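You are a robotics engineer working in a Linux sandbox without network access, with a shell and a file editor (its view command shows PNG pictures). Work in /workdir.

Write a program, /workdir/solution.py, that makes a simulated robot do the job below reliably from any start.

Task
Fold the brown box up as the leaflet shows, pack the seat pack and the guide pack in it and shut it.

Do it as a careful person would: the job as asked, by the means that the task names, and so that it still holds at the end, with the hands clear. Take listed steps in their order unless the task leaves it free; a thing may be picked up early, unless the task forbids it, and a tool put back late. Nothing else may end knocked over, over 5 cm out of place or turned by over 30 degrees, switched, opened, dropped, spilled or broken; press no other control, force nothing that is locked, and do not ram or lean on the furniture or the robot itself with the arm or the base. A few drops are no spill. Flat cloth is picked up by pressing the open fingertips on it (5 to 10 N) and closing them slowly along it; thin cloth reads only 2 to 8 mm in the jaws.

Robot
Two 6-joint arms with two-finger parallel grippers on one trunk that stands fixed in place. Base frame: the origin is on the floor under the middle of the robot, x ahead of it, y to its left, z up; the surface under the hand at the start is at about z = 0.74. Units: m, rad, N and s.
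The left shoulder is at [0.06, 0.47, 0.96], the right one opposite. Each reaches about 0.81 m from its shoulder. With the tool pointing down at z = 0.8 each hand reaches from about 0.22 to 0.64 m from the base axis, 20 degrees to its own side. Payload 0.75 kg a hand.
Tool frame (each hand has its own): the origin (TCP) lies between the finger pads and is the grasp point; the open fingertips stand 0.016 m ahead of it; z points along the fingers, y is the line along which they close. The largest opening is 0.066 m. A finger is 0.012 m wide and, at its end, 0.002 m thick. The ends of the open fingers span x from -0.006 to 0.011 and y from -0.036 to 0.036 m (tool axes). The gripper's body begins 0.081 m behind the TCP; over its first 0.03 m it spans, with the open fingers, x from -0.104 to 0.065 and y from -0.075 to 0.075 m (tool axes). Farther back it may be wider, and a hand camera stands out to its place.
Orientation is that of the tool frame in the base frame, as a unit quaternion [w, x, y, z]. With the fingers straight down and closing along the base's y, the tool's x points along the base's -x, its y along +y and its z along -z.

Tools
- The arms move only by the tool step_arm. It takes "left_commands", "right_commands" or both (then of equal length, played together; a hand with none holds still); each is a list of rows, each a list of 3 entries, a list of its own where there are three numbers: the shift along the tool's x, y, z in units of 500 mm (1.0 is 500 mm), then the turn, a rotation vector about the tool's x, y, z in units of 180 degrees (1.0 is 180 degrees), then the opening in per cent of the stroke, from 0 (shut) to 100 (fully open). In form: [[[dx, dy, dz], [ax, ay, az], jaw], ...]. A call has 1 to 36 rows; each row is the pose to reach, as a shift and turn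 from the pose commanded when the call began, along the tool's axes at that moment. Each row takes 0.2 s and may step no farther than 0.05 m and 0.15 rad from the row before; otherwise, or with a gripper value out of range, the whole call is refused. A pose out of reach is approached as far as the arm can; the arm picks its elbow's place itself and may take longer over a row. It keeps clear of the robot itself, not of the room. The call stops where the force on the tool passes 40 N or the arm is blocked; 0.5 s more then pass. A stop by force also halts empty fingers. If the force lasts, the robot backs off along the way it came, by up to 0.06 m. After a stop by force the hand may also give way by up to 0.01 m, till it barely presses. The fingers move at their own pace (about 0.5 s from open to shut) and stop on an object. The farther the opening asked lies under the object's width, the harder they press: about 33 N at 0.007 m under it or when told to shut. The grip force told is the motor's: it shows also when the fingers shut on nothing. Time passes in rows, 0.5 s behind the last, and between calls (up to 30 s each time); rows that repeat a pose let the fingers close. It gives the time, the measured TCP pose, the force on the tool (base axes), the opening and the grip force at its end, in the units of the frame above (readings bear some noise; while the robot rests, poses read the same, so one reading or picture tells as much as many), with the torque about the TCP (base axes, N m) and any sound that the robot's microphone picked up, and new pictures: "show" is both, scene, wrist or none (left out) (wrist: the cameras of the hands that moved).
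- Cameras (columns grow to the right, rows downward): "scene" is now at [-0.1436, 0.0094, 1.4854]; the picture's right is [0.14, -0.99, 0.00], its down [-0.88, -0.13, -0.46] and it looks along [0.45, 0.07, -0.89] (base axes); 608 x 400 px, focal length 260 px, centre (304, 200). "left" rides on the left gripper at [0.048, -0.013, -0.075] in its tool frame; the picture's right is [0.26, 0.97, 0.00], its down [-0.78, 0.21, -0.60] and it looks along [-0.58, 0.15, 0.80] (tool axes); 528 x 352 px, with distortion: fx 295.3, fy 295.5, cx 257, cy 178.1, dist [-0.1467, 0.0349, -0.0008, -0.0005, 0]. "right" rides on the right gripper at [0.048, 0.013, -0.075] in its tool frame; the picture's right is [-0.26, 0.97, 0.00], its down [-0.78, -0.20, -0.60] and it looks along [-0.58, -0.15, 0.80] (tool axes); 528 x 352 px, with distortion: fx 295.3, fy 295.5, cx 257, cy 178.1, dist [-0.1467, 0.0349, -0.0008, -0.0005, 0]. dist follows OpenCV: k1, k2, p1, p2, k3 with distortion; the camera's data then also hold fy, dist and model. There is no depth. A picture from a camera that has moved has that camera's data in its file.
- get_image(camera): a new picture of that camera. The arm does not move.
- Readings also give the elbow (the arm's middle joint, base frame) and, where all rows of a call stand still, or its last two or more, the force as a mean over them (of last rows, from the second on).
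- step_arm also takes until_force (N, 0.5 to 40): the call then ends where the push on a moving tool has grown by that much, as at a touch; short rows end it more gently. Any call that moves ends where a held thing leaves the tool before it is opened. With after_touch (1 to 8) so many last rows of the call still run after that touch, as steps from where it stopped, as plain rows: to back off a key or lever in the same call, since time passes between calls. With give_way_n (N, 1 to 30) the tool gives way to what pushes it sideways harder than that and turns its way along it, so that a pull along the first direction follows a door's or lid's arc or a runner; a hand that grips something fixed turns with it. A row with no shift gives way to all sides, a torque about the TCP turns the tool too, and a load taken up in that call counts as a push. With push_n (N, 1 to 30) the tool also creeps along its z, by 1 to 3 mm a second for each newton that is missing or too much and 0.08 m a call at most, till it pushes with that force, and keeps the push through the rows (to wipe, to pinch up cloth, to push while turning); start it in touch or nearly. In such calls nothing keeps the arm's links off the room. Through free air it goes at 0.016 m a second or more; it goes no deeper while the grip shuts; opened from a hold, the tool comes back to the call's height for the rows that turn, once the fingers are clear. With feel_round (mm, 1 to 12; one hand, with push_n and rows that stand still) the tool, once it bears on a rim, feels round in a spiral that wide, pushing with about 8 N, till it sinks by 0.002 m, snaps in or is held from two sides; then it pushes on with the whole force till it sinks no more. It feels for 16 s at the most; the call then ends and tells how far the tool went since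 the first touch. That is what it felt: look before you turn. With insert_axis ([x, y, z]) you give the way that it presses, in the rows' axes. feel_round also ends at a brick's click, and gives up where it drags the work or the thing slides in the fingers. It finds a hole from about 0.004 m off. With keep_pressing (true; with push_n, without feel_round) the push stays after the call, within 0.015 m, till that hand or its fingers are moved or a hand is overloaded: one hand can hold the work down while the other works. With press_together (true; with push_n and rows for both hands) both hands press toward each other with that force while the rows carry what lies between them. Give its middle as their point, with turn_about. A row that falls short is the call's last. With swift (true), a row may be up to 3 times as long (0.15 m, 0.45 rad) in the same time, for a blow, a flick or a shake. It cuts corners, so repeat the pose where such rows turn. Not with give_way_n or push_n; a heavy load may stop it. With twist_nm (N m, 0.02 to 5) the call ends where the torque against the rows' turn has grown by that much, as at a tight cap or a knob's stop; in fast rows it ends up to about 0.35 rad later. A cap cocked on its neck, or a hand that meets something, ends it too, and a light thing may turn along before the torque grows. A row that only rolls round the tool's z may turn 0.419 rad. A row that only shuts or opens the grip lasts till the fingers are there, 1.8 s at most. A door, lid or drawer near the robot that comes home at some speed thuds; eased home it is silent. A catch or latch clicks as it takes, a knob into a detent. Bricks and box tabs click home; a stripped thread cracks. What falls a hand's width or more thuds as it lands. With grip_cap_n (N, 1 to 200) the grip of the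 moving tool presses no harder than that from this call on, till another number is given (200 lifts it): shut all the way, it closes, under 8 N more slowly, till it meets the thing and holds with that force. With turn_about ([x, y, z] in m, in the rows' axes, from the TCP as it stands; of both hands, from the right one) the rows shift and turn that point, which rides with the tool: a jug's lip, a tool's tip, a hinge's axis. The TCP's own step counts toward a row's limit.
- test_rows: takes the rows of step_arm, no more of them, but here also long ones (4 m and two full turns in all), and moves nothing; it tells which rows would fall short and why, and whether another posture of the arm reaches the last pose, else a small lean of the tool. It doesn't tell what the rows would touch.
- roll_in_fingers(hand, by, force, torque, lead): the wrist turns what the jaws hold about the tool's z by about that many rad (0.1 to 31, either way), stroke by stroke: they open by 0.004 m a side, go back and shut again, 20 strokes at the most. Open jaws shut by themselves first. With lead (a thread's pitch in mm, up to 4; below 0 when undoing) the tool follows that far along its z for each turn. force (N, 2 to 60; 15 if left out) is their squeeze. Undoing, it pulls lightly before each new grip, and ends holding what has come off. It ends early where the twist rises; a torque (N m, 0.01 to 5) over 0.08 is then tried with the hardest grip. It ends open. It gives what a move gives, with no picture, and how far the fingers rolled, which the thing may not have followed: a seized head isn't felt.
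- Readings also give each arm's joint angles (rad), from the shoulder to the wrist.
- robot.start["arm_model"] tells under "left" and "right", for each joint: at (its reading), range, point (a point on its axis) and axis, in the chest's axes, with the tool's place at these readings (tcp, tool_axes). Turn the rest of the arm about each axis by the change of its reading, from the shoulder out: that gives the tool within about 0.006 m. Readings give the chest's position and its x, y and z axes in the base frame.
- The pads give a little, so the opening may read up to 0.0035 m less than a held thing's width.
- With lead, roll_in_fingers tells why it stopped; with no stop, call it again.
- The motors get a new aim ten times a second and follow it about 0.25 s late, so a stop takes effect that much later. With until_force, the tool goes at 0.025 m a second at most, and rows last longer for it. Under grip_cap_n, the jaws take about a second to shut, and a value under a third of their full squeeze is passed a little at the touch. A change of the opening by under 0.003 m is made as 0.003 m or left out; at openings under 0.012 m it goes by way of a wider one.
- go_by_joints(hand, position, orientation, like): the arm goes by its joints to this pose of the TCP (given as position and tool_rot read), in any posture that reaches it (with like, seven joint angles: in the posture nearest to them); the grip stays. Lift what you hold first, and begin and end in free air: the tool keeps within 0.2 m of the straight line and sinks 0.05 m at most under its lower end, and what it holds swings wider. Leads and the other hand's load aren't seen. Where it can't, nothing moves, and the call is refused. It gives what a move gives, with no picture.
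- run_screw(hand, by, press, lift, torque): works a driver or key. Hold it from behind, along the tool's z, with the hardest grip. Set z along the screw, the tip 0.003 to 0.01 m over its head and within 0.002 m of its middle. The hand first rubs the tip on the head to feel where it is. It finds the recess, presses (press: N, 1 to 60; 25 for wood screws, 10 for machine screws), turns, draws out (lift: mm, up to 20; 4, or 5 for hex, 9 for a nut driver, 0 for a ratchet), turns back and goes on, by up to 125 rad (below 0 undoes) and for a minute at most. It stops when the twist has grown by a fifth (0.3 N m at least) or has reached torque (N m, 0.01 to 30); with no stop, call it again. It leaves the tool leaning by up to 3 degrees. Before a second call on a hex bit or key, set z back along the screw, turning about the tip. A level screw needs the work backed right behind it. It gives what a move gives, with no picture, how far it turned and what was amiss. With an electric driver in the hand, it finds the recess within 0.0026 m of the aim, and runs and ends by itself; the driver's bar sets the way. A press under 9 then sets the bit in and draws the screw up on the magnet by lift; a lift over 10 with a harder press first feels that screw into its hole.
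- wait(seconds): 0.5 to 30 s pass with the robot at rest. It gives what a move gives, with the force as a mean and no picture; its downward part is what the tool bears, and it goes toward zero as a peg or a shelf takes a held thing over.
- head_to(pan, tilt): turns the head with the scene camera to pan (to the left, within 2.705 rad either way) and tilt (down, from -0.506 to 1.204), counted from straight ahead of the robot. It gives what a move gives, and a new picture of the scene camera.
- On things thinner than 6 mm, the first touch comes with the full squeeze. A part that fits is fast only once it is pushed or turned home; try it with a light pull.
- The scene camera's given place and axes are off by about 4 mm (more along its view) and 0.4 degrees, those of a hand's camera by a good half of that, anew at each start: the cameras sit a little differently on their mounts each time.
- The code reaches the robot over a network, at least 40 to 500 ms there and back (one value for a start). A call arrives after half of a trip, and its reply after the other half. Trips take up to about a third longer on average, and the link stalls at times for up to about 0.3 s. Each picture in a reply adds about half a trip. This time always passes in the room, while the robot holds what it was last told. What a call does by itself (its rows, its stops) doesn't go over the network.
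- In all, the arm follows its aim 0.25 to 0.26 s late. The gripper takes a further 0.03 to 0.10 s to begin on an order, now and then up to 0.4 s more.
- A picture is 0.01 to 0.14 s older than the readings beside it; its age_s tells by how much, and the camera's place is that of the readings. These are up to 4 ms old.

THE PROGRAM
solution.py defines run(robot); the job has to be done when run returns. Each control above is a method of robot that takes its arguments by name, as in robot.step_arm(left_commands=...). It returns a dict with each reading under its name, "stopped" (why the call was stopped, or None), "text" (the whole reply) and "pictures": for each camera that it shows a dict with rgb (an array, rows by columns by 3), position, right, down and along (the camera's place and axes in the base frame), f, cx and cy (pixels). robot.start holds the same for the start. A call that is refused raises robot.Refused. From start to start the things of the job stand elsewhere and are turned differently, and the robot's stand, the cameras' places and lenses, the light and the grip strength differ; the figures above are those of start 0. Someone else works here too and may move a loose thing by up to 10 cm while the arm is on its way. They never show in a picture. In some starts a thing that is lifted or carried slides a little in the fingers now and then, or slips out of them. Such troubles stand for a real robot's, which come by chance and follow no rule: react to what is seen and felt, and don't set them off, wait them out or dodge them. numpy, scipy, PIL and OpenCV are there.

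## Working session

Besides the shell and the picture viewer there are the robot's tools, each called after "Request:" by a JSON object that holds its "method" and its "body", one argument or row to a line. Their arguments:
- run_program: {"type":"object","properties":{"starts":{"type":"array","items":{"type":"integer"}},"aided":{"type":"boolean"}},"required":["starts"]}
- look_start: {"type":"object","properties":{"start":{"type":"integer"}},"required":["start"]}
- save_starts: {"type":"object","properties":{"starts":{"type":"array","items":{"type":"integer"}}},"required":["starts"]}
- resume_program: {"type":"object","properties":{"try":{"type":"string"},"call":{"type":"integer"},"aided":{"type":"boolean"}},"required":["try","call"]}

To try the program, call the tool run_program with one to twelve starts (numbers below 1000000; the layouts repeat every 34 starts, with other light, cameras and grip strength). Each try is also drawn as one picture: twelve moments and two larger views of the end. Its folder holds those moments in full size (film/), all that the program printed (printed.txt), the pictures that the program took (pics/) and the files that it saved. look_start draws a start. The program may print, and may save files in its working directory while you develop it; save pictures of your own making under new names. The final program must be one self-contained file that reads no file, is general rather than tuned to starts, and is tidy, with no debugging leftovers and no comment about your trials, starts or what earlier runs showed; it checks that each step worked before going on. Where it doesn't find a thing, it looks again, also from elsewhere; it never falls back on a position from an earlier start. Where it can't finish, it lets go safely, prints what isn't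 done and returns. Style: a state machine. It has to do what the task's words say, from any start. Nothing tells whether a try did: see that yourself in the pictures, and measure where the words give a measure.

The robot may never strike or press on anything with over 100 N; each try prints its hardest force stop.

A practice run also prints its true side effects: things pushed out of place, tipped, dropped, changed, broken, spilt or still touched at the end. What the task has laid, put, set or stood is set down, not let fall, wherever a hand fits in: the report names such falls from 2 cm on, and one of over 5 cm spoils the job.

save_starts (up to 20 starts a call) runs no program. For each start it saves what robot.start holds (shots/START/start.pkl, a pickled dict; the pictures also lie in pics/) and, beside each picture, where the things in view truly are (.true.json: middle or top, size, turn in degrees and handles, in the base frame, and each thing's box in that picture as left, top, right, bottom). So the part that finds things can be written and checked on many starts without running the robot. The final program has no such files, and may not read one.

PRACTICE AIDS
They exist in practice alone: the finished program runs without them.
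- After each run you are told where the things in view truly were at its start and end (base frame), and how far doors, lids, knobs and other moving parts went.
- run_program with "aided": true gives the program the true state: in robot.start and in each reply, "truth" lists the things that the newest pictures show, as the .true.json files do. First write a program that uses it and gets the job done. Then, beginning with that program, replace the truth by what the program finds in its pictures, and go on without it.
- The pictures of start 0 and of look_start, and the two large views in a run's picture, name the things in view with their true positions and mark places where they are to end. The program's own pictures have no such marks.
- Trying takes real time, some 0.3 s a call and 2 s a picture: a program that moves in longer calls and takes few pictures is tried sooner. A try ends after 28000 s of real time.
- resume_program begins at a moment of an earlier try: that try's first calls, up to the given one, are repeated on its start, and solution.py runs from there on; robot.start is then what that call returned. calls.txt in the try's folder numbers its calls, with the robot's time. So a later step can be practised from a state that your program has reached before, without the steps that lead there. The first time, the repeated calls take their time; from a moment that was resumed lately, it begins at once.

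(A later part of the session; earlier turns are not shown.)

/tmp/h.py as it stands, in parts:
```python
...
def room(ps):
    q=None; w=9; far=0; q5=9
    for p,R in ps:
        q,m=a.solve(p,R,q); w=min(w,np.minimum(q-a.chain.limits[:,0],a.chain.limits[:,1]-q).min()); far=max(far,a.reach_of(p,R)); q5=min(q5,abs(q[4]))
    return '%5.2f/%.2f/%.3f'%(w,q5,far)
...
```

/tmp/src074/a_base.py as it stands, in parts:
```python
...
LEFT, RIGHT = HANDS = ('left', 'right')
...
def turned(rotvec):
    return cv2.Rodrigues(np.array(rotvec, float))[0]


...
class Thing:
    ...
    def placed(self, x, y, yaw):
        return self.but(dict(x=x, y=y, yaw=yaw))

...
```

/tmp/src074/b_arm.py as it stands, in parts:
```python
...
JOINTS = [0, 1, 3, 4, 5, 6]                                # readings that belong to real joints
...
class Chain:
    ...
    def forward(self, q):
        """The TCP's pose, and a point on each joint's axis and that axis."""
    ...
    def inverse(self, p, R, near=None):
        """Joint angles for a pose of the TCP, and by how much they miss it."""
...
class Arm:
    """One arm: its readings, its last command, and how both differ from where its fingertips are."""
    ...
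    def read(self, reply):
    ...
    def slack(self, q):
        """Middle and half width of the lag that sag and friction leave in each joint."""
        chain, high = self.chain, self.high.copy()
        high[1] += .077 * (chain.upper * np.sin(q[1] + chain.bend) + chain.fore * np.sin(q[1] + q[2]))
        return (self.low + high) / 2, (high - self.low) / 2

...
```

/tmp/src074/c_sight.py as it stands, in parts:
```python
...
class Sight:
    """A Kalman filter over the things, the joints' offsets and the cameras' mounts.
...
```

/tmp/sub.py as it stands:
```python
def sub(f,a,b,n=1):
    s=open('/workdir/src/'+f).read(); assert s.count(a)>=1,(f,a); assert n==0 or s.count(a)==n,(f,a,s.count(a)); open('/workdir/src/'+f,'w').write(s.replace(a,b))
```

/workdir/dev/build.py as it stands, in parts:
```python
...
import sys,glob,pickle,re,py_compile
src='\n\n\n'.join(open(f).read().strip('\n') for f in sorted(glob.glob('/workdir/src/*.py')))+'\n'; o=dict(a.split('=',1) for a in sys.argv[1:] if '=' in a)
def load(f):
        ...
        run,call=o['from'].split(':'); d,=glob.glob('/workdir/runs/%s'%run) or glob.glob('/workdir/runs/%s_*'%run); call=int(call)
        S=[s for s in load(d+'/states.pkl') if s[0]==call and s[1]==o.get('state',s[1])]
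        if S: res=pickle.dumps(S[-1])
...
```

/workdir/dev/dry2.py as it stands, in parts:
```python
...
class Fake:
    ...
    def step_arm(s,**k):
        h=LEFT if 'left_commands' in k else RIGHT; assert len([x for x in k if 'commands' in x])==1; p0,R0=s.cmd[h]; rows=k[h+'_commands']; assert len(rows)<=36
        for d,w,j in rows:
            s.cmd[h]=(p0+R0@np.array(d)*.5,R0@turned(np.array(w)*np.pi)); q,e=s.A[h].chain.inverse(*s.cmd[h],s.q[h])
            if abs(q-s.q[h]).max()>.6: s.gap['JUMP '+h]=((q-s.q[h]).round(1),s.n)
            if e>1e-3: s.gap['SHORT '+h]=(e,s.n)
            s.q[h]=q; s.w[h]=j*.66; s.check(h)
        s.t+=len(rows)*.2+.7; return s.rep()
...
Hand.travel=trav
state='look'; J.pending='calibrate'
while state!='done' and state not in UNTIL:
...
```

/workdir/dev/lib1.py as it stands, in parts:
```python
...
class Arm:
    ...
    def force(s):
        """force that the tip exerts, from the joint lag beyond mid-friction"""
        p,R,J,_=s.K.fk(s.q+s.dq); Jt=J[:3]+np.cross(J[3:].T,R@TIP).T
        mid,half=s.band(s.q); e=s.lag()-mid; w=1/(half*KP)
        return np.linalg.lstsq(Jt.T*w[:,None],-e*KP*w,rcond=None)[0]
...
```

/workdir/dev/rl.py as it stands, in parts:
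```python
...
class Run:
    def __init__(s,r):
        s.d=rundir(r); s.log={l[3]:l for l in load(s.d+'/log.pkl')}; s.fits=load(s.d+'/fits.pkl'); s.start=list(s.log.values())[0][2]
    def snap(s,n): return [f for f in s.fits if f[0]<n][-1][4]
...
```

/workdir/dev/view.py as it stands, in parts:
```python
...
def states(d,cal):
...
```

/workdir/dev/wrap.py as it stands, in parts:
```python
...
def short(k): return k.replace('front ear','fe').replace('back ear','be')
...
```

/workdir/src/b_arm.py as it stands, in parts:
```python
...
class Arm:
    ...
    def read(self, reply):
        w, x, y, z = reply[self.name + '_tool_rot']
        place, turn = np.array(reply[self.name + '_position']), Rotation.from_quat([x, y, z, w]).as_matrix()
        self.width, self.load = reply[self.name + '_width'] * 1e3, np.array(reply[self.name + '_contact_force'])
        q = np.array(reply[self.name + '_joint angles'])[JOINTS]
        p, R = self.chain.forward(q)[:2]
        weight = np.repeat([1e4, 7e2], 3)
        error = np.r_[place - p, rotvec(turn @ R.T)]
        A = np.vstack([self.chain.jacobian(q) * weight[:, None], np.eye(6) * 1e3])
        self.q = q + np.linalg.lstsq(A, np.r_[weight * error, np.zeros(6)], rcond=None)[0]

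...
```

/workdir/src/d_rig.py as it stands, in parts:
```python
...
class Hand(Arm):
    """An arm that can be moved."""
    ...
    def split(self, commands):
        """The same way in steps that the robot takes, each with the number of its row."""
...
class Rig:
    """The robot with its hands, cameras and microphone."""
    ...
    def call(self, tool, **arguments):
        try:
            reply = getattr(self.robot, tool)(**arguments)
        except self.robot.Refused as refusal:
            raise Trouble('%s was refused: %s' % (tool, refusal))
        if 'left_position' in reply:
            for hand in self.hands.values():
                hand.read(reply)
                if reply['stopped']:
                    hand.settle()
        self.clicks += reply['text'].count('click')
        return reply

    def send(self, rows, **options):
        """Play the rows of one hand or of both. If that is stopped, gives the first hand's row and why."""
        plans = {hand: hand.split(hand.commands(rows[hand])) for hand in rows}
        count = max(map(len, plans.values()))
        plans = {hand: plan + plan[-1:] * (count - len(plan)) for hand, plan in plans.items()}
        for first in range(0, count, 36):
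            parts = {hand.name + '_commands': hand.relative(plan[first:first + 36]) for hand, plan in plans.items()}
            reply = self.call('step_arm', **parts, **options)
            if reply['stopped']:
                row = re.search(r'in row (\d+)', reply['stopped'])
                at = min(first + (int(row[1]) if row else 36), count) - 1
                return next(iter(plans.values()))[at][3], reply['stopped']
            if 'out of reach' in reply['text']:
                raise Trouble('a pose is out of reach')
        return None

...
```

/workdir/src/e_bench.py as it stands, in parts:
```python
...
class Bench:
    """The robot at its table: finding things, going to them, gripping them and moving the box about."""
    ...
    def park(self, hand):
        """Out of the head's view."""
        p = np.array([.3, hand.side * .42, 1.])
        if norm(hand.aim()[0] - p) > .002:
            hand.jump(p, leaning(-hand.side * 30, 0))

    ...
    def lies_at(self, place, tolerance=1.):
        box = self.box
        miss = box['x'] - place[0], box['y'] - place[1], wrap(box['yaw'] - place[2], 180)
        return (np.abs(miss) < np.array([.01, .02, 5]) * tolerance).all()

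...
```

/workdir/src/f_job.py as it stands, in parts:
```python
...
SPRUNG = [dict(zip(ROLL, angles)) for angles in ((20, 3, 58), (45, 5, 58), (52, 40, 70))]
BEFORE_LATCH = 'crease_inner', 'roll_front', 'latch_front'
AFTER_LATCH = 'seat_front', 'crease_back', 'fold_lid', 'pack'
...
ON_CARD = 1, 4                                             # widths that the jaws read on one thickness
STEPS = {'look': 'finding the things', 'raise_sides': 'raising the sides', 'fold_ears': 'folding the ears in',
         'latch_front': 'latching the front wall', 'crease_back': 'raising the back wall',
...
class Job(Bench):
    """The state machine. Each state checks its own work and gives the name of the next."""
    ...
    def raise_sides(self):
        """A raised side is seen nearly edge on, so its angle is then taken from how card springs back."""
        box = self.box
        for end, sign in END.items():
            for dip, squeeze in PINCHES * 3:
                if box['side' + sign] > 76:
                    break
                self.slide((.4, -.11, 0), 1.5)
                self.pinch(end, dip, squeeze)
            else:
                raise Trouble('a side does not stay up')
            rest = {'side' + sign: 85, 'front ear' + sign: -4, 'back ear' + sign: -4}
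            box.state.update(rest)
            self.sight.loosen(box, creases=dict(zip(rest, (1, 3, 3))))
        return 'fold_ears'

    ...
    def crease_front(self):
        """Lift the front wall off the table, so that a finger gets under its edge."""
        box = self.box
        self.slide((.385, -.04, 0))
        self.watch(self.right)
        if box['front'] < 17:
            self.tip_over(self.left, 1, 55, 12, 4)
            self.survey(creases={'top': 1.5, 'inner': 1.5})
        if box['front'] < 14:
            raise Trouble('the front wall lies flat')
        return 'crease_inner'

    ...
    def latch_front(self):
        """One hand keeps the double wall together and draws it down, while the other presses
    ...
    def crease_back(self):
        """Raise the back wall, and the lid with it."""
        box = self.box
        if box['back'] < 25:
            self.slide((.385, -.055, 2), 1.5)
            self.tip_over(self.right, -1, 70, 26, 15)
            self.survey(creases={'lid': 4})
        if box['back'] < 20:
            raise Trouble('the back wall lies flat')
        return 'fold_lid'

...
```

```bash
cd /workdir; cat > dev/dry3.py <<'EOF'
"""dry3.py SEED COUNT: kinematic Monte-Carlo (box anywhere within the slide tolerance, real joint offsets)"""
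import sys,os,pickle,traceback,glob,json
for f in sorted(glob.glob('/workdir/src/*.py')): exec(compile(open(f).read(),f,'exec'))
np.set_printoptions(suppress=True,linewidth=200,precision=2)
rng=np.random.default_rng(int(sys.argv[1])); SCALE=float(sys.argv[3]) if len(sys.argv)>3 else 1
def load(f):
    out=[]; f=open(f,'rb')
    while True:
        try: out.append(pickle.load(f))
        except EOFError: return out
RUNS=sorted(glob.glob('/workdir/runs/07[069]_start*'))
class Fake:
    class Refused(Exception): pass
    def __init__(s,st):
        s.start=st; s.A={h:Arm(st,h) for h in HANDS}; s.q={h:s.A[h].q for h in HANDS}; s.cmd={h:s.A[h].command for h in HANDS}; s.w={h:66. for h in HANDS}; s.t=0; s.reset(); s.n=0
    def reset(s): s.room={h:9 for h in HANDS}; s.short=[]
    def true(s,h):
        a=J.rig.hands[h] if J else None
        return a.goal if a is not None and a.force.any() else s.q[h]+s.A[h].slack(s.q[h])[0]
    def rep(s):
        r={'stopped':None,'text':'click' if getattr(s,'state','')=='latch_front' else '','time_s':s.t}; s.n+=1
        for h in HANDS:
            q=s.true(h); p,R=s.A[h].chain.forward(q)[:2]; x,y,z,w=Rotation.from_matrix(R).as_quat(); r.update({h+'_position':p,h+'_tool_rot':[w,x,y,z],h+'_joint angles':np.insert(q,2,0),h+'_width':s.w[h]/1e3,h+'_contact_force':[0,0,19]})
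        return r
    def step_arm(s,**k):
        h=LEFT if 'left_commands' in k else RIGHT; p0,R0=s.cmd[h]; rows=k[h+'_commands']
        for d,w,j in rows:
            s.cmd[h]=(p0+R0@np.array(d)*.5,R0@turned(np.array(w)*np.pi)); q,e=s.A[h].chain.inverse(*s.cmd[h],s.q[h])
            if abs(q-s.q[h]).max()>.7: s.short.append('JUMP '+h)
            if e>1e-3: s.short.append('SHORT '+h)
            s.q[h]=q; s.w[h]=j*.66; L=s.A[h].chain.limits; s.room[h]=min(s.room[h],np.minimum(q-L[:,0],L[:,1]-q).min())
        return s.rep()
    def go_by_joints(s,hand,position,orientation,like=None):
        w,x,y,z=orientation; s.cmd[hand]=(np.array(position),Rotation.from_quat([x,y,z,w]).as_matrix()); s.q[hand]=s.A[hand].chain.inverse(*s.cmd[hand],np.array(like)[JOINTS])[0]; return s.rep()
    def wait(s,seconds): return s.rep()
def see(self,thing,*hands,creases=(),**k):
    sh=thing.shapes; thing.shapes=[{}]; n=list(sh[0])
    if n and n[0][:4]=='side': thing.state[n[0]]=min(85,thing[n[0]]+29)
    elif F.state=='shut': thing.state.update(sh[0])
    else: thing.state.update(sh[-1])
def slide(self,place,tolerance=1.):
    if not self.lies_at(place,tolerance) or F.state!=getattr(self,'slid',None):
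        d=rng.choice([-1,1],3)*rng.uniform(0,1,3)**.4*np.array([.01,.02,5])*tolerance*SCALE
        self.box.state=self.box.placed(*(np.array(place)+d)).state; self.slid=F.state
Sight.fit=lambda *a:True; Sight.touch=lambda *a:None; Bench.see=see; Bench.slide=slide; Bench.check_grip=lambda *a:None; Rig.look=lambda *a:None; Arm.learn=lambda *a:None
Hand.arrive=lambda *a:None
worst={}
for it in range(int(sys.argv[2])):
    run=rng.choice(RUNS); st=pickle.load(open(run+'/log.pkl','rb'))[2]; S={s[1]:s[2] for s in load(run+'/states.pkl')}
    if 'shut' not in S: continue
    J=None; F=Fake(st); J=Job(F)
    for t,x in zip(J.sight.things,S['raise_sides']['things']): t.state=dict(x)
    for a in J.hands: J.park(a)
    state='raise_sides'
    while state!='done':
        F.state=state; F.reset()
        for a in J.hands: a.offset=S[state]['arms'][a.name]['offset']
        try: nxt=getattr(J,state)()
        except Exception as e:
            tb=traceback.extract_tb(sys.exc_info()[2]); print(run[-12:],state,'box %.3f %.3f %.1f'%(J.box['x'],J.box['y'],J.box['yaw']),[(f.name,f.lineno) for f in tb[1:4]],e,flush=True); break
        if F.short: print(run[-12:],state,'box %.3f %.3f %.1f'%(J.box['x'],J.box['y'],J.box['yaw']),set(F.short),flush=True)
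        for h in HANDS: worst[state,h[0]]=min(worst.get((state,h[0]),9),F.room[h])
        state=nxt
print({k:round(v,2) for k,v in worst.items() if v<.2})
EOF
export OMP_NUM_THREADS=1 OPENBLAS_NUM_THREADS=1; (timeout 500 python3 dev/dry3.py 1 40 > /tmp/m1.txt 2>&1 & timeout 500 python3 dev/dry3.py 2 40 > /tmp/m2.txt 2>&1; wait); cut -c1-220 /tmp/m1.txt /tmp/m2.txt | head -60
```

```text
076_start106 seat_front box 0.393 -0.048 -4.1 [('seat_front', 339), ('press', 100), ('approach', 93)] the left hand cannot reach [0.41 0.01 0.83]
079_start119 crease_front box 0.375 -0.057 4.6 {'JUMP left'}
079_start121 seat_front box 0.395 -0.050 -4.5 [('seat_front', 339), ('press', 100), ('approach', 93)] the left hand cannot reach [0.41 0.01 0.83]
/070_start51 seat_front box 0.390 -0.058 1.9 [('seat_front', 339), ('press', 100), ('approach', 93)] the left hand cannot reach [0.4  0.   0.83]
076_start103 seat_front box 0.391 -0.060 -4.9 [('seat_front', 339), ('press', 100), ('approach', 93)] the left hand cannot reach [0.41 0.   0.83]
076_start103 seat_front box 0.395 -0.058 4.6 [('seat_front', 339), ('press', 100), ('approach', 93)] the left hand cannot reach [0.4  0.   0.83]
/070_start53 seat_front box 0.392 -0.051 -1.3 [('seat_front', 339), ('press', 100), ('approach', 93)] the left hand cannot reach [0.4  0.01 0.83]
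{('raise_sides', 'r'): np.float64(0.04), ('fold_ears', 'r'): np.float64(0.07), ('crease_front', 'l'): np.float64(0.18), ('crease_inner', 'l'): np.float64(0.08), ('latch_front', 'r'): np.float64(0.02), ('seat_front', 'l')
076_start112 seat_front box 0.390 -0.059 -4.3 [('seat_front', 339), ('press', 100), ('approach', 93)] the left hand cannot reach [0.41 0.   0.83]
/070_start46 seat_front box 0.389 -0.055 -4.0 [('seat_front', 339), ('press', 100), ('approach', 93)] the left hand cannot reach [0.4  0.01 0.83]
/070_start55 seat_front box 0.390 -0.058 -4.1 [('seat_front', 339), ('press', 100), ('approach', 93)] the left hand cannot reach [0.4  0.   0.83]
/070_start53 seat_front box 0.393 -0.057 3.7 [('seat_front', 339), ('press', 100), ('approach', 93)] the left hand cannot reach [0.4  0.01 0.83]
076_start102 seat_front box 0.390 -0.059 3.5 [('seat_front', 339), ('press', 100), ('approach', 93)] the left hand cannot reach [0.4  0.   0.83]
/070_start34 seat_front box 0.392 -0.059 -4.3 [('seat_front', 339), ('press', 100), ('approach', 93)] the left hand cannot reach [0.41 0.   0.83]
079_start115 seat_front box 0.393 -0.058 3.7 [('seat_front', 339), ('press', 100), ('approach', 93)] the left hand cannot reach [0.4  0.   0.83]
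/070_start55 seat_front box 0.395 -0.050 -4.6 [('seat_front', 339), ('press', 100), ('approach', 93)] the left hand cannot reach [0.41 0.01 0.83]
076_start113 seat_front box 0.393 -0.054 2.0 [('seat_front', 339), ('press', 100), ('approach', 93)] the left hand cannot reach [0.4  0.01 0.83]
079_start115 seat_front box 0.391 -0.054 -2.0 [('seat_front', 339), ('press', 100), ('approach', 93)] the left hand cannot reach [0.4  0.01 0.83]
{('raise_sides', 'r'): np.float64(-0.0), ('fold_ears', 'r'): np.float64(0.08), ('crease_front', 'l'): np.float64(0.2), ('crease_inner', 'l'): np.float64(0.09), ('latch_front', 'r'): np.float64(0.03), ('seat_front', 'l'):
```

```bash
cd /workdir; tail -n1 /tmp/m1.txt /tmp/m2.txt | sed 's/np.float64//g'; cat > /tmp/p.py <<'EOF'
import pickle,glob,numpy as np,collections
np.set_printoptions(suppress=True,precision=3)
def load(f):
    out=[]; f=open(f,'rb')
    while True:
        try: out.append(pickle.load(f))
        except EOFError: return out
D=collections.defaultdict(list)
for d in sorted(glob.glob('runs/07[069]_start*')):
    for n,s,x in load(d+'/states.pkl'):
        b=x['things'][0]; D[s].append((b['x'],b['y'],(b['yaw']+180)%360-180))
for s in 'fold_ears crease_front crease_inner roll_front latch_front seat_front crease_back fold_lid pack shut'.split():
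    A=np.array(D[s]); print(s,len(A),A.mean(0),A.min(0),A.max(0))
EOF
python3 /tmp/p.py
```

```text
==> /tmp/m1.txt <==
{('raise_sides', 'r'): (0.04), ('fold_ears', 'r'): (0.07), ('crease_front', 'l'): (0.18), ('crease_inner', 'l'): (0.08), ('latch_front', 'r'): (0.02), ('seat_front', 'l'): (0.04), ('crease_back', 'r'): (0.17), ('fold_lid', 'l'): (0.16), ('shut', 'r'): (0.17)}

==> /tmp/m2.txt <==
{('raise_sides', 'r'): (-0.0), ('fold_ears', 'r'): (0.08), ('crease_front', 'l'): (0.2), ('crease_inner', 'l'): (0.09), ('latch_front', 'r'): (0.03), ('seat_front', 'l'): (0.03), ('crease_back', 'r'): (0.12), ('fold_lid', 'l'): (0.16), ('shut', 'r'): (0.17)}
fold_ears 36 [ 0.404 -0.112  0.017] [ 0.393 -0.122 -4.623] [ 0.427 -0.105  4.823]
crease_front 45 [ 0.386 -0.157  1.042] [ 0.378 -0.191 -1.158] [ 0.395 -0.041  6.744]
crease_inner 38 [ 0.383 -0.049  1.841] [ 0.378 -0.055 -0.913] [ 0.395 -0.042  3.596]
roll_front 38 [ 0.382 -0.047  1.772] [ 0.376 -0.055 -0.913] [ 0.395 -0.041  3.307]
latch_front 35 [ 0.381 -0.047  1.713] [ 0.376 -0.058 -1.433] [ 0.394 -0.04   3.211]
seat_front 35 [ 0.377 -0.051  2.028] [ 0.371 -0.061 -0.679] [ 0.393 -0.042  3.976]
crease_back 35 [ 0.377 -0.05   1.835] [ 0.371 -0.062 -0.94 ] [ 0.393 -0.04   3.699]
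fold_lid 35 [ 0.376 -0.05   0.832] [ 0.369 -0.058 -2.43 ] [ 0.39  -0.042  2.637]
pack 36 [0.372 0.027 0.344] [ 0.37   0.024 -0.267] [0.374 0.029 0.788]
shut 35 [0.371 0.026 0.015] [ 0.367  0.023 -0.769] [0.374 0.029 0.632]
```

```bash
cd /workdir; cat > /tmp/g.py <<'EOF'
import sys; sys.argv=['x','1','0']
exec(open('/workdir/dev/dry3.py').read().split('worst={}')[0])
Bench.slide=lambda *a:None
def margin(run,state,x,y,yaw):
    global J,F
    st=pickle.load(open(run+'/log.pkl','rb'))[2]; S={s[1]:s[2] for s in load(run+'/states.pkl')}
    J=None; F=Fake(st); J=Job(F)
    for t,s in zip(J.sight.things,S[state]['things']): t.state=dict(s)
    J.box.state=J.box.placed(x,y,yaw).state
    for a in J.hands: a.offset=S[state]['arms'][a.name]['offset']; J.park(a)
    F.state=state; F.reset()
    try:
        nxt=getattr(J,state)()
        if state=='roll_front': J.latch_front()
    except Trouble as e: return -1,-1
    return [min(F.room[h],.99) for h in HANDS]
for run in ['/workdir/runs/076_start103','/workdir/runs/070_start55']:
  for state in ['crease_inner','roll_front','seat_front']:
    print(run[-8:],state)
    for x in (.36,.375,.39):
        print(' x',x,' | '.join('y%.3f l%.2f r%.2f'%(y,*margin(run,state,x,y,2)) for y in (-.06,-.045,-.03,-.015)),flush=True)
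EOF
OMP_NUM_THREADS=1 python3 /tmp/g.py
```

```text
start103 crease_inner
 x 0.36 y-0.060 l0.17 r0.79 | y-0.045 l0.23 r0.79 | y-0.030 l0.29 r0.79 | y-0.015 l0.33 r0.79
 x 0.375 y-0.060 l0.13 r0.79 | y-0.045 l0.20 r0.79 | y-0.030 l0.26 r0.79 | y-0.015 l0.31 r0.79
 x 0.39 y-0.060 l0.09 r0.79 | y-0.045 l0.16 r0.79 | y-0.030 l0.22 r0.79 | y-0.015 l0.27 r0.79
start103 roll_front
 x 0.36 y-0.060 l-1.00 r-1.00 | y-0.045 l-1.00 r-1.00 | y-0.030 l-1.00 r-1.00 | y-0.015 l-1.00 r-1.00
 x 0.375 y-0.060 l-1.00 r-1.00 | y-0.045 l-1.00 r-1.00 | y-0.030 l-1.00 r-1.00 | y-0.015 l-1.00 r-1.00
 x 0.39 y-0.060 l-1.00 r-1.00 | y-0.045 l-1.00 r-1.00 | y-0.030 l-1.00 r-1.00 | y-0.015 l-1.00 r-1.00
start103 seat_front
 x 0.36 y-0.060 l0.11 r0.99 | y-0.045 l0.19 r0.99 | y-0.030 l0.25 r0.99 | y-0.015 l0.30 r0.99
 x 0.375 y-0.060 l0.06 r0.99 | y-0.045 l0.14 r0.99 | y-0.030 l0.21 r0.99 | y-0.015 l0.27 r0.99
 x 0.39 y-0.060 l-1.00 r-1.00 | y-0.045 l0.09 r0.99 | y-0.030 l0.16 r0.99 | y-0.015 l0.23 r0.99
_start55 crease_inner
 x 0.36 y-0.060 l0.17 r0.80 | y-0.045 l0.24 r0.80 | y-0.030 l0.29 r0.80 | y-0.015 l0.33 r0.80
 x 0.375 y-0.060 l0.14 r0.80 | y-0.045 l0.20 r0.80 | y-0.030 l0.26 r0.80 | y-0.015 l0.31 r0.80
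 x 0.39 y-0.060 l0.09 r0.80 | y-0.045 l0.16 r0.80 | y-0.030 l0.22 r0.80 | y-0.015 l0.27 r0.80
_start55 roll_front
 x 0.36 y-0.060 l-1.00 r-1.00 | y-0.045 l-1.00 r-1.00 | y-0.030 l-1.00 r-1.00 | y-0.015 l-1.00 r-1.00
 x 0.375 y-0.060 l-1.00 r-1.00 | y-0.045 l-1.00 r-1.00 | y-0.030 l-1.00 r-1.00 | y-0.015 l-1.00 r-1.00
 x 0.39 y-0.060 l-1.00 r-1.00 | y-0.045 l-1.00 r-1.00 | y-0.030 l-1.00 r-1.00 | y-0.015 l-1.00 r-1.00
_start55 seat_front
 x 0.36 y-0.060 l0.11 r0.99 | y-0.045 l0.19 r0.99 | y-0.030 l0.25 r0.99 | y-0.015 l0.30 r0.99
 x 0.375 y-0.060 l0.06 r0.99 | y-0.045 l0.14 r0.99 | y-0.030 l0.21 r0.99 | y-0.015 l0.27 r0.99
 x 0.39 y-0.060 l-1.00 r-1.00 | y-0.045 l0.09 r0.99 | y-0.030 l0.16 r0.99 | y-0.015 l0.23 r0.99
```

```bash
cd /workdir; sed -i "s/if state=='roll_front': J.latch_front()/if state=='roll_front': F.state='latch_front'; J.latch_front()/; s/for state in \['crease_inner','roll_front','seat_front'\]/for state in ['roll_front','crease_front']/" /tmp/g.py; OMP_NUM_THREADS=1 python3 /tmp/g.py
```

```text
start103 roll_front
 x 0.36 y-0.060 l0.41 r0.31 | y-0.045 l0.45 r0.27 | y-0.030 l0.49 r0.22 | y-0.015 l0.52 r0.17
 x 0.375 y-0.060 l0.40 r0.27 | y-0.045 l0.44 r0.23 | y-0.030 l0.47 r0.17 | y-0.015 l0.51 r0.11
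 x 0.39 y-0.060 l0.38 r0.23 | y-0.045 l0.42 r0.18 | y-0.030 l0.46 r0.11 | y-0.015 l0.49 r0.03
start103 crease_front
 x 0.36 y-0.060 l0.25 r0.80 | y-0.045 l0.31 r0.80 | y-0.030 l0.36 r0.80 | y-0.015 l0.41 r0.80
 x 0.375 y-0.060 l0.23 r0.80 | y-0.045 l0.29 r0.80 | y-0.030 l0.34 r0.80 | y-0.015 l0.39 r0.80
 x 0.39 y-0.060 l0.20 r0.80 | y-0.045 l0.26 r0.80 | y-0.030 l0.32 r0.80 | y-0.015 l0.37 r0.80
_start55 roll_front
 x 0.36 y-0.060 l0.42 r0.31 | y-0.045 l0.46 r0.27 | y-0.030 l0.49 r0.22 | y-0.015 l0.53 r0.16
 x 0.375 y-0.060 l0.40 r0.27 | y-0.045 l0.44 r0.22 | y-0.030 l0.48 r0.17 | y-0.015 l0.51 r0.10
 x 0.39 y-0.060 l0.39 r0.22 | y-0.045 l0.43 r0.17 | y-0.030 l0.46 r0.11 | y-0.015 l0.50 r0.03
_start55 crease_front
 x 0.36 y-0.060 l0.26 r0.80 | y-0.045 l0.32 r0.80 | y-0.030 l0.37 r0.80 | y-0.015 l0.34 r0.80
 x 0.375 y-0.060 l0.24 r0.80 | y-0.045 l0.30 r0.80 | y-0.030 l0.35 r0.80 | y-0.015 l0.40 r0.80
 x 0.39 y-0.060 l0.21 r0.80 | y-0.045 l0.27 r0.80 | y-0.030 l0.33 r0.80 | y-0.015 l0.38 r0.80
```

```bash
cd /workdir; cat > /tmp/g2.py <<'EOF'
exec(open('/tmp/g.py').read().split('for run in [')[0])
for run in ['/workdir/runs/076_start103']:
  for state,xs,ys in [('raise_sides',(.385,.4,.415,.43),(-.14,-.11,-.08)),('fold_ears',(.38,.39,.4,.41),(-.21,-.19,-.17)),('crease_back',(.365,.38,.395),(-.08,-.05,-.02))]:
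    print(run[-8:],state)
    for x in xs:
        print(' x',x,' | '.join('y%.3f '%y+' '.join('l%.2f r%.2f'%tuple(margin(run,state,x,y,yaw)) for yaw in (-6,6)) for y in ys),flush=True)
EOF
OMP_NUM_THREADS=1 python3 /tmp/g2.py
```

```text
start103 raise_sides
 x 0.385 y-0.140 l0.99 r0.36 l0.99 r0.30 | y-0.110 l0.99 r0.29 l0.99 r0.23 | y-0.080 l0.99 r0.22 l0.99 r0.14
 x 0.4 y-0.140 l0.99 r0.31 l0.99 r0.26 | y-0.110 l0.99 r0.25 l0.99 r0.18 | y-0.080 l0.99 r0.17 l0.99 r0.07
 x 0.415 y-0.140 l0.99 r0.27 l0.99 r0.21 | y-0.110 l0.99 r0.20 l0.99 r0.12 | y-0.080 l0.99 r0.10 l-1.00 r-1.00
 x 0.43 y-0.140 l0.99 r0.22 l0.99 r0.15 | y-0.110 l0.99 r0.14 l0.99 r0.04 | y-0.080 l0.99 r0.02 l-1.00 r-1.00
start103 fold_ears
 x 0.38 y-0.210 l0.24 r0.30 l0.35 r0.30 | y-0.190 l0.29 r0.24 l0.39 r0.24 | y-0.170 l0.33 r0.17 l0.43 r0.17
 x 0.39 y-0.210 l0.22 r0.26 l0.34 r0.27 | y-0.190 l0.27 r0.20 l0.38 r0.21 | y-0.170 l0.31 r0.12 l0.42 r0.13
 x 0.4 y-0.210 l0.20 r0.23 l0.32 r0.24 | y-0.190 l0.25 r0.16 l0.36 r0.17 | y-0.170 l0.29 r0.06 l0.40 r0.07
 x 0.41 y-0.210 l0.17 r0.18 l0.30 r0.20 | y-0.190 l0.23 r0.11 l0.35 r0.12 | y-0.170 l-1.00 r-1.00 l-1.00 r-1.00
start103 crease_back
 x 0.365 y-0.080 l0.77 r0.12 l0.77 r0.31 | y-0.050 l0.77 r0.16 l0.77 r0.37 | y-0.020 l0.77 r0.20 l0.77 r0.38
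 x 0.38 y-0.080 l0.77 r0.17 l0.77 r0.37 | y-0.050 l0.77 r0.22 l0.77 r0.42 | y-0.020 l0.77 r0.22 l0.77 r0.36
 x 0.395 y-0.080 l0.77 r0.23 l0.77 r0.42 | y-0.050 l0.77 r0.27 l0.77 r0.42 | y-0.020 l0.77 r0.18 l0.77 r0.34
```

```bash
cd /workdir; python3 - <<'EOF'
exec(open('/workdir/dev/sub.py').read())
sub('f_job.py',"self.slide((.4, -.11, 0), 1.5)","self.slide((.4, -.12, 0), 1.5)")
sub('f_job.py',"self.slide((.385, -.04, 0))","self.slide((.381, -.03, 0))")
sub('f_job.py',"self.slide((.385, -.055, 2), 1.5)","self.slide((.382, -.05, 2), 1.5)")
EOF
export OMP_NUM_THREADS=1 OPENBLAS_NUM_THREADS=1
sed "s/^state='look'; J.pending/_s=Bench.slide\ndef sl(self,place,tolerance=1.):\n    _s(self,place,tolerance); self.box.state=self.box.placed(place[0]-.01*tolerance,*place[1:]).state\nBench.slide=sl\nstate='look'; J.pending/" dev/dry2.py > /tmp/dry2b.py
(python3 /tmp/dry2b.py 0 -v 2>&1 | cut -c1-260 > /tmp/m2.txt; timeout 400 python3 dev/dry3.py 4 30 >> /tmp/m2.txt 2>&1) & timeout 450 python3 dev/dry3.py 3 40 > /tmp/m1.txt 2>&1; wait; sed 's/np.float64//g' /tmp/m1.txt /tmp/m2.txt | cut -c1-260 | head -60
```

```text
076_start111 latch_front box 0.389 -0.011 4.4 {'SHORT right'}
{('raise_sides', 'r'): (0.07), ('fold_ears', 'r'): (0.1), ('crease_inner', 'l'): (0.15), ('latch_front', 'r'): (-0.01), ('seat_front', 'l'): (0.04), ('crease_back', 'r'): (0.15), ('fold_lid', 'l'): (0.16), ('shut', 'r'): (0.17)}
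0 look 6s  {}
0 calibrate 50s l room 0.43 q5 1.01 far 0.556; r room 0.77 q5 0.63 far 0.437; {}
0 clear_table 34s l room 0.28 q5 0.65 far 0.549; {}
0 turn_blank 0s  {}
0 raise_sides 253s r room 0.28 q5 0.55 far 0.549; {}
0 fold_ears 156s l room 0.35 q5 0.52 far 0.496; r room 0.23 q5 0.47 far 0.577; {'r.big/l.rail': (8, 117)}
0 crease_front 41s l room 0.35 q5 0.26 far 0.551; r room 0.42 q5 0.61 far 0.518; {}
0 crease_inner 23s l room 0.27 q5 0.48 far 0.552; {}
0 roll_front 32s l room 0.49 q5 0.42 far 0.467; r room 0.54 q5 0.51 far 0.444; {}
0 latch_front 40s l room 0.47 q5 0.77 far 0.468; r room 0.25 q5 0.51 far 0.569; {'r.f/l.rail': (10, 164)}
0 seat_front 51s l room 0.26 q5 1.20 far 0.577; {}
0 crease_back 36s r room 0.32 q5 0.31 far 0.541; {}
0 fold_lid 126s l room 0.17 q5 0.66 far 0.570; r room 0.43 q5 0.51 far 0.504; {}
0 pack 45s l room 0.33 q5 0.65 far 0.542; {}
0 shut 126s l room 0.64 q5 0.62 far 0.404; r room 0.25 q5 0.56 far 0.552; {}
time 1020 calls 258 pics 182
076_start108 latch_front box 0.390 -0.012 3.9 {'SHORT right'}
{('raise_sides', 'r'): (0.05), ('fold_ears', 'r'): (0.08), ('crease_inner', 'l'): (0.15), ('latch_front', 'r'): (-0.02), ('seat_front', 'l'): (0.05), ('crease_back', 'r'): (0.2), ('fold_lid', 'l'): (0.16), ('shut', 'r'): (0.18)}
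```

```bash
cd /workdir; python3 - <<'EOF'
exec(open('/workdir/dev/sub.py').read())
sub('f_job.py',"self.slide((.381, -.03, 0))","self.slide((.381, -.033, 0))")
EOF
python3 dev/build.py
```

```text
built
```

Request:
{"method": "run_program", "body": {
  "starts": [116,123,126,127,128,129,130,131,132,133,134,135],
  "aided": true
}}

```text
start 116: the program ran to its end; ended at 831 s after 366 calls; force stops 0; side effects: none; picture: runs/083_start116/film.png
truly, at the start (base frame, m): brown box middle [0.477, -0.164, 0.741], turned 174.0 degrees; seat pack middle [0.439, 0.145, 0.752], turned 33.0 degrees; brown box inside top [0.476, -0.165, 0.743], turned 174.0 degrees; guide pack middle [0.571, 0.128, 0.75], turned -121.0 degrees; brown box right back ear middle [0.365, -0.245, 0.741], turned to 0.0 degrees (shut 90.0, open 0.0); brown box right side middle [0.374, -0.153, 0.741], turned to 0.0 degrees (shut 90.0, open 0.0); brown box back wall middle [0.467, -0.256, 0.741], turned to -0.0 degrees (shut 90.0, open 0.0); brown box right lid wing middle [0.365, -0.337, 0.741], turned to 0.0 degrees (shut 90.0, open 0.0); brown box right front ear middle [0.384, -0.058, 0.741], turned to -0.0 degrees (shut 90.0, open 0.0); brown box lid middle [0.458, -0.344, 0.741], turned to 0.0 degrees (shut 90.0, open 0.0); brown box front wall middle [0.486, -0.071, 0.741], turned to -0.0 degrees (shut 90.0, open 0.0); brown box wall top middle [0.489, -0.046, 0.741], turned to -0.0 degrees (shut 90.0, open 0.0); brown box left back ear middle [0.569, -0.266, 0.741], turned to 0.0 degrees (shut 90.0, open 0.0); brown box left side middle [0.579, -0.174, 0.741], turned to 0.0 degrees (shut 90.0, open 0.0); brown box inner wall middle [0.492, -0.022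, 0.741], turned to 0.0 degrees (shut 90.0, open 0.0); brown box lid flap middle [0.449, -0.427, 0.741], turned to 0.0 degrees (shut 90.0, open 0.0)
truly, at the end (base frame, m): brown box middle [0.368, -0.04, 0.742], turned -180.0 degrees; seat pack middle [0.445, 0.252, 0.752], turned 89.0 degrees; brown box inside top [0.368, -0.042, 0.743], turned -180.0 degrees; guide pack middle [0.345, 0.252, 0.75], turned -91.0 degrees; brown box right side middle [0.286, -0.041, 0.763], turned to 89.8 degrees (shut 90.0, open 0.0); brown box right back ear middle [0.311, -0.11, 0.763], turned to 86.1 degrees (shut 90.0, open 0.0); brown box wall top middle [0.368, 0.028, 0.784], turned to 95.1 degrees (shut 90.0, open 0.0); brown box inner wall middle [0.368, 0.025, 0.763], turned to 85.0 degrees (shut 90.0, open 0.0); brown box front wall middle [0.368, 0.031, 0.763], turned to 89.4 degrees (shut 90.0, open 0.0); brown box back wall middle [0.368, -0.134, 0.742], turned to 0.0 degrees (shut 90.0, open 0.0); brown box left back ear middle [0.425, -0.11, 0.763], turned to 85.7 degrees (shut 90.0, open 0.0); brown box left side middle [0.45, -0.04, 0.763], turned to 89.8 degrees (shut 90.0, open 0.0); brown box right lid wing middle [0.275, -0.225, 0.742], turned to 0.0 degrees (shut 90.0, open 0.0); brown box lid middle [0.368, -0.222, 0.742], turned to -0.0 degrees (shut 90.0, open 0.0); brown box left lid wing middle [0.462, -0.224, 0.742], turned to 0.1 degrees (shut 90.0, open 0.0); brown box lid flap middle [0.369, -0.305, 0.742], turned to 0.1 degrees (shut 90.0, open 0.0)
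truly, parts that move: brown box right back ear turns from 90 (shut) to 0 (open) degrees: 0 at the start, -7.7 to 146.4 on the way, 86.1 at the end; brown box right side turns from 90 (shut) to 0 (open) degrees: 0 at the start, 0 to 143.1 on the way, 89.8 at the end; brown box back wall turns from 90 (shut) to 0 (open) degrees: -0 at the start, -0.9 to 0.4 on the way, 0 at the end; brown box right lid wing turns from 90 (shut) to 0 (open) degrees: 0 at the start, 0 to 0 on the way, 0 at the end; brown box right front ear turns from 90 (shut) to 0 (open) degrees: -0 at the start, -20.1 to 146.2 on the way, 89.5 at the end; brown box lid turns from 90 (shut) to 0 (open) degrees: 0 at the start, -0.2 to 0.3 on the way, -0 at the end; brown box front wall turns from 90 (shut) to 0 (open) degrees: -0 at the start, -3.9 to 90.9 on the way, 89.4 at the end; brown box wall top turns from 90 (shut) to 0 (open) degrees: -0 at the start, -0.1 to 95.2 on the way, 95.1 at the end

start 123: the program ran to its end; ended at 1123 s after 418 calls; force stops 1, the hardest at 40 N; side effects: none; picture: runs/083_start123/film.png
truly, at the start (base frame, m): brown box middle [0.505, -0.169, 0.741], turned 167.0 degrees; seat pack middle [0.408, 0.103, 0.752], turned -166.0 degrees; brown box inside top [0.505, -0.171, 0.743], turned 167.0 degrees; guide pack middle [0.55, 0.056, 0.75], turned 79.0 degrees; brown box right back ear middle [0.385, -0.237, 0.741], turned to 0.0 degrees (shut 90.0, open 0.0); brown box right side middle [0.405, -0.146, 0.741], turned to 0.0 degrees (shut 90.0, open 0.0); brown box right lid wing middle [0.374, -0.328, 0.741], turned to 0.0 degrees (shut 90.0, open 0.0); brown box right front ear middle [0.426, -0.053, 0.741], turned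 to -0.0 degrees (shut 90.0, open 0.0); brown box back wall middle [0.485, -0.26, 0.741], turned to -0.0 degrees (shut 90.0, open 0.0); brown box lid middle [0.466, -0.346, 0.741], turned to 0.0 degrees (shut 90.0, open 0.0); brown box inner wall middle [0.537, -0.03, 0.741], turned to 0.0 degrees (shut 90.0, open 0.0); brown box wall top middle [0.531, -0.054, 0.741], turned to -0.0 degrees (shut 90.0, open 0.0); brown box front wall middle [0.526, -0.078, 0.741], turned to -0.0 degrees (shut 90.0, open 0.0); brown box lid flap middle [0.448, -0.427, 0.741], turned to 0.0 degrees (shut 90.0, open 0.0); brown box left back ear middle [0.586, -0.282, 0.741], turned to 0.0 degrees (shut 90.0, open 0.0); brown box left lid wing middle [0.556, -0.369, 0.741], turned to 0.0 degrees (shut 90.0, open 0.0)
truly, at the end (base frame, m): brown box inside top [0.377, 0.029, 0.743], turned -180.0 degrees; brown box wall top middle [0.377, 0.099, 0.784], turned to 91.1 degrees (shut 90.0, open 0.0); brown box front wall middle [0.377, 0.102, 0.763], turned to 89.3 degrees (shut 90.0, open 0.0); brown box back wall middle [0.377, -0.041, 0.763], turned to 89.8 degrees (shut 90.0, open 0.0); brown box inner wall middle [0.377, 0.095, 0.763], turned to 88.0 degrees (shut 90.0, open 0.0); brown box lid middle [0.377, 0.025, 0.781], turned to 93.1 degrees (shut 90.0, open 0.0); brown box right lid wing middle [0.299, 0.027, 0.765], turned to 87.5 degrees (shut 90.0, open 0.0); brown box right side middle [0.295, 0.03, 0.763], turned to 89.5 degrees (shut 90.0, open 0.0); brown box left side middle [0.459, 0.03, 0.763], turned to 89.5 degrees (shut 90.0, open 0.0)
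truly, parts that move: brown box right back ear turns from 90 (shut) to 0 (open) degrees: 0 at the start, -0.4 to 147.3 on the way, 89.5 at the end; brown box right side turns from 90 (shut) to 0 (open) degrees: 0 at the start, 0 to 141.1 on the way, 89.5 at the end; brown box right lid wing turns from 90 (shut) to 0 (open) degrees: 0 at the start, 0 to 144.2 on the way, 87.5 at the end; brown box right front ear turns from 90 (shut) to 0 (open) degrees: -0 at the start, -14.2 to 145.9 on the way, 89.5 at the end; brown box back wall turns from 90 (shut) to 0 (open) degrees: -0 at the start, -1 to 90.6 on the way, 89.8 at the end; brown box lid turns from 90 (shut) to 0 (open) degrees: 0 at the start, -0.9 to 94 on the way, 93.1 at the end; brown box inner wall turns from 90 (shut) to 0 (open) degrees: 0 at the start, 0 to 121.9 on the way, 88 at the end; brown box wall top turns from 90 (shut) to 0 (open) degrees: -0 at the start, -0.1 to 94.9 on the way, 91.1 at the end

start 126: the program ran to its end; ended at 1148 s after 402 calls; force stops 3, the hardest at 40 N; side effects: none; picture: runs/083_start126/film.png
truly, at the start (base frame, m): brown box middle [0.408, -0.241, 0.741], turned 162.0 degrees; seat pack middle [0.306, 0.057, 0.752], turned 150.0 degrees; brown box inside top [0.408, -0.242, 0.743], turned 162.0 degrees; guide pack middle [0.564, 0.161, 0.75], turned 124.0 degrees; brown box right side middle [0.31, -0.208, 0.741], turned to 0.0 degrees (shut 90.0, open 0.0); brown box right front ear middle [0.341, -0.117, 0.741], turned to -0.0 degrees (shut 90.0, open 0.0); brown box front wall middle [0.438, -0.152, 0.741], turned to -0.0 degrees (shut 90.0, open 0.0); brown box right back ear middle [0.281, -0.296, 0.741], turned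 to 0.0 degrees (shut 90.0, open 0.0); brown box wall top middle [0.446, -0.128, 0.741], turned to -0.0 degrees (shut 90.0, open 0.0); brown box inner wall middle [0.453, -0.105, 0.741], turned to 0.0 degrees (shut 90.0, open 0.0); brown box back wall middle [0.379, -0.329, 0.741], turned to -0.0 degrees (shut 90.0, open 0.0); brown box left side middle [0.506, -0.273, 0.741], turned to 0.0 degrees (shut 90.0, open 0.0); brown box left front ear middle [0.536, -0.183, 0.741], turned to -0.0 degrees (shut 90.0, open 0.0); brown box right lid wing middle [0.261, -0.386, 0.741], turned to 0.0 degrees (shut 90.0, open 0.0); brown box lid middle [0.351, -0.412, 0.741], turned to 0.0 degrees (shut 90.0, open 0.0); brown box left back ear middle [0.476, -0.361, 0.741], turned to 0.0 degrees (shut 90.0, open 0.0)
truly, at the end (base frame, m): brown box inside top [0.373, 0.024, 0.743], turned -179.0 degrees; brown box wall top middle [0.372, 0.094, 0.785], turned to 90.3 degrees (shut 90.0, open 0.0); brown box front wall middle [0.372, 0.098, 0.763], turned to 89.3 degrees (shut 90.0, open 0.0); brown box back wall middle [0.375, -0.046, 0.763], turned to 89.7 degrees (shut 90.0, open 0.0); brown box inner wall middle [0.372, 0.09, 0.763], turned to 88.8 degrees (shut 90.0, open 0.0); brown box lid middle [0.373, 0.02, 0.781], turned to 93.1 degrees (shut 90.0, open 0.0); brown box right lid wing middle [0.296, 0.021, 0.765], turned to 87.5 degrees (shut 90.0, open 0.0); brown box right side middle [0.291, 0.024, 0.763], turned to 89.5 degrees (shut 90.0, open 0.0); leaflet middle [0.708, -0.282, 0.873], turned -93.0 degrees; brown box left side middle [0.455, 0.027, 0.763], turned to 89.5 degrees (shut 90.0, open 0.0)
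truly, parts that move: brown box right side turns from 90 (shut) to 0 (open) degrees: 0 at the start, 0 to 142.3 on the way, 89.5 at the end; brown box right front ear turns from 90 (shut) to 0 (open) degrees: -0 at the start, -18 to 146.2 on the way, 89.5 at the end; brown box front wall turns from 90 (shut) to 0 (open) degrees: -0 at the start, -5.4 to 90.6 on the way, 89.3 at the end; brown box right back ear turns from 90 (shut) to 0 (open) degrees: 0 at the start, -18 to 146.7 on the way, 89.5 at the end; brown box wall top turns from 90 (shut) to 0 (open) degrees: -0 at the start, -0.1 to 94.2 on the way, 90.3 at the end; brown box inner wall turns from 90 (shut) to 0 (open) degrees: 0 at the start, 0 to 121.9 on the way, 88.8 at the end; brown box back wall turns from 90 (shut) to 0 (open) degrees: -0 at the start, -1 to 90.6 on the way, 89.7 at the end; brown box left side turns from 90 (shut) to 0 (open) degrees: 0 at the start, 0 to 144.8 on the way, 89.5 at the end

start 127: the program ran to its end; ended at 1223 s after 503 calls; force stops 2, the hardest at 40 N; side effects: none; picture: runs/083_start127/film.png
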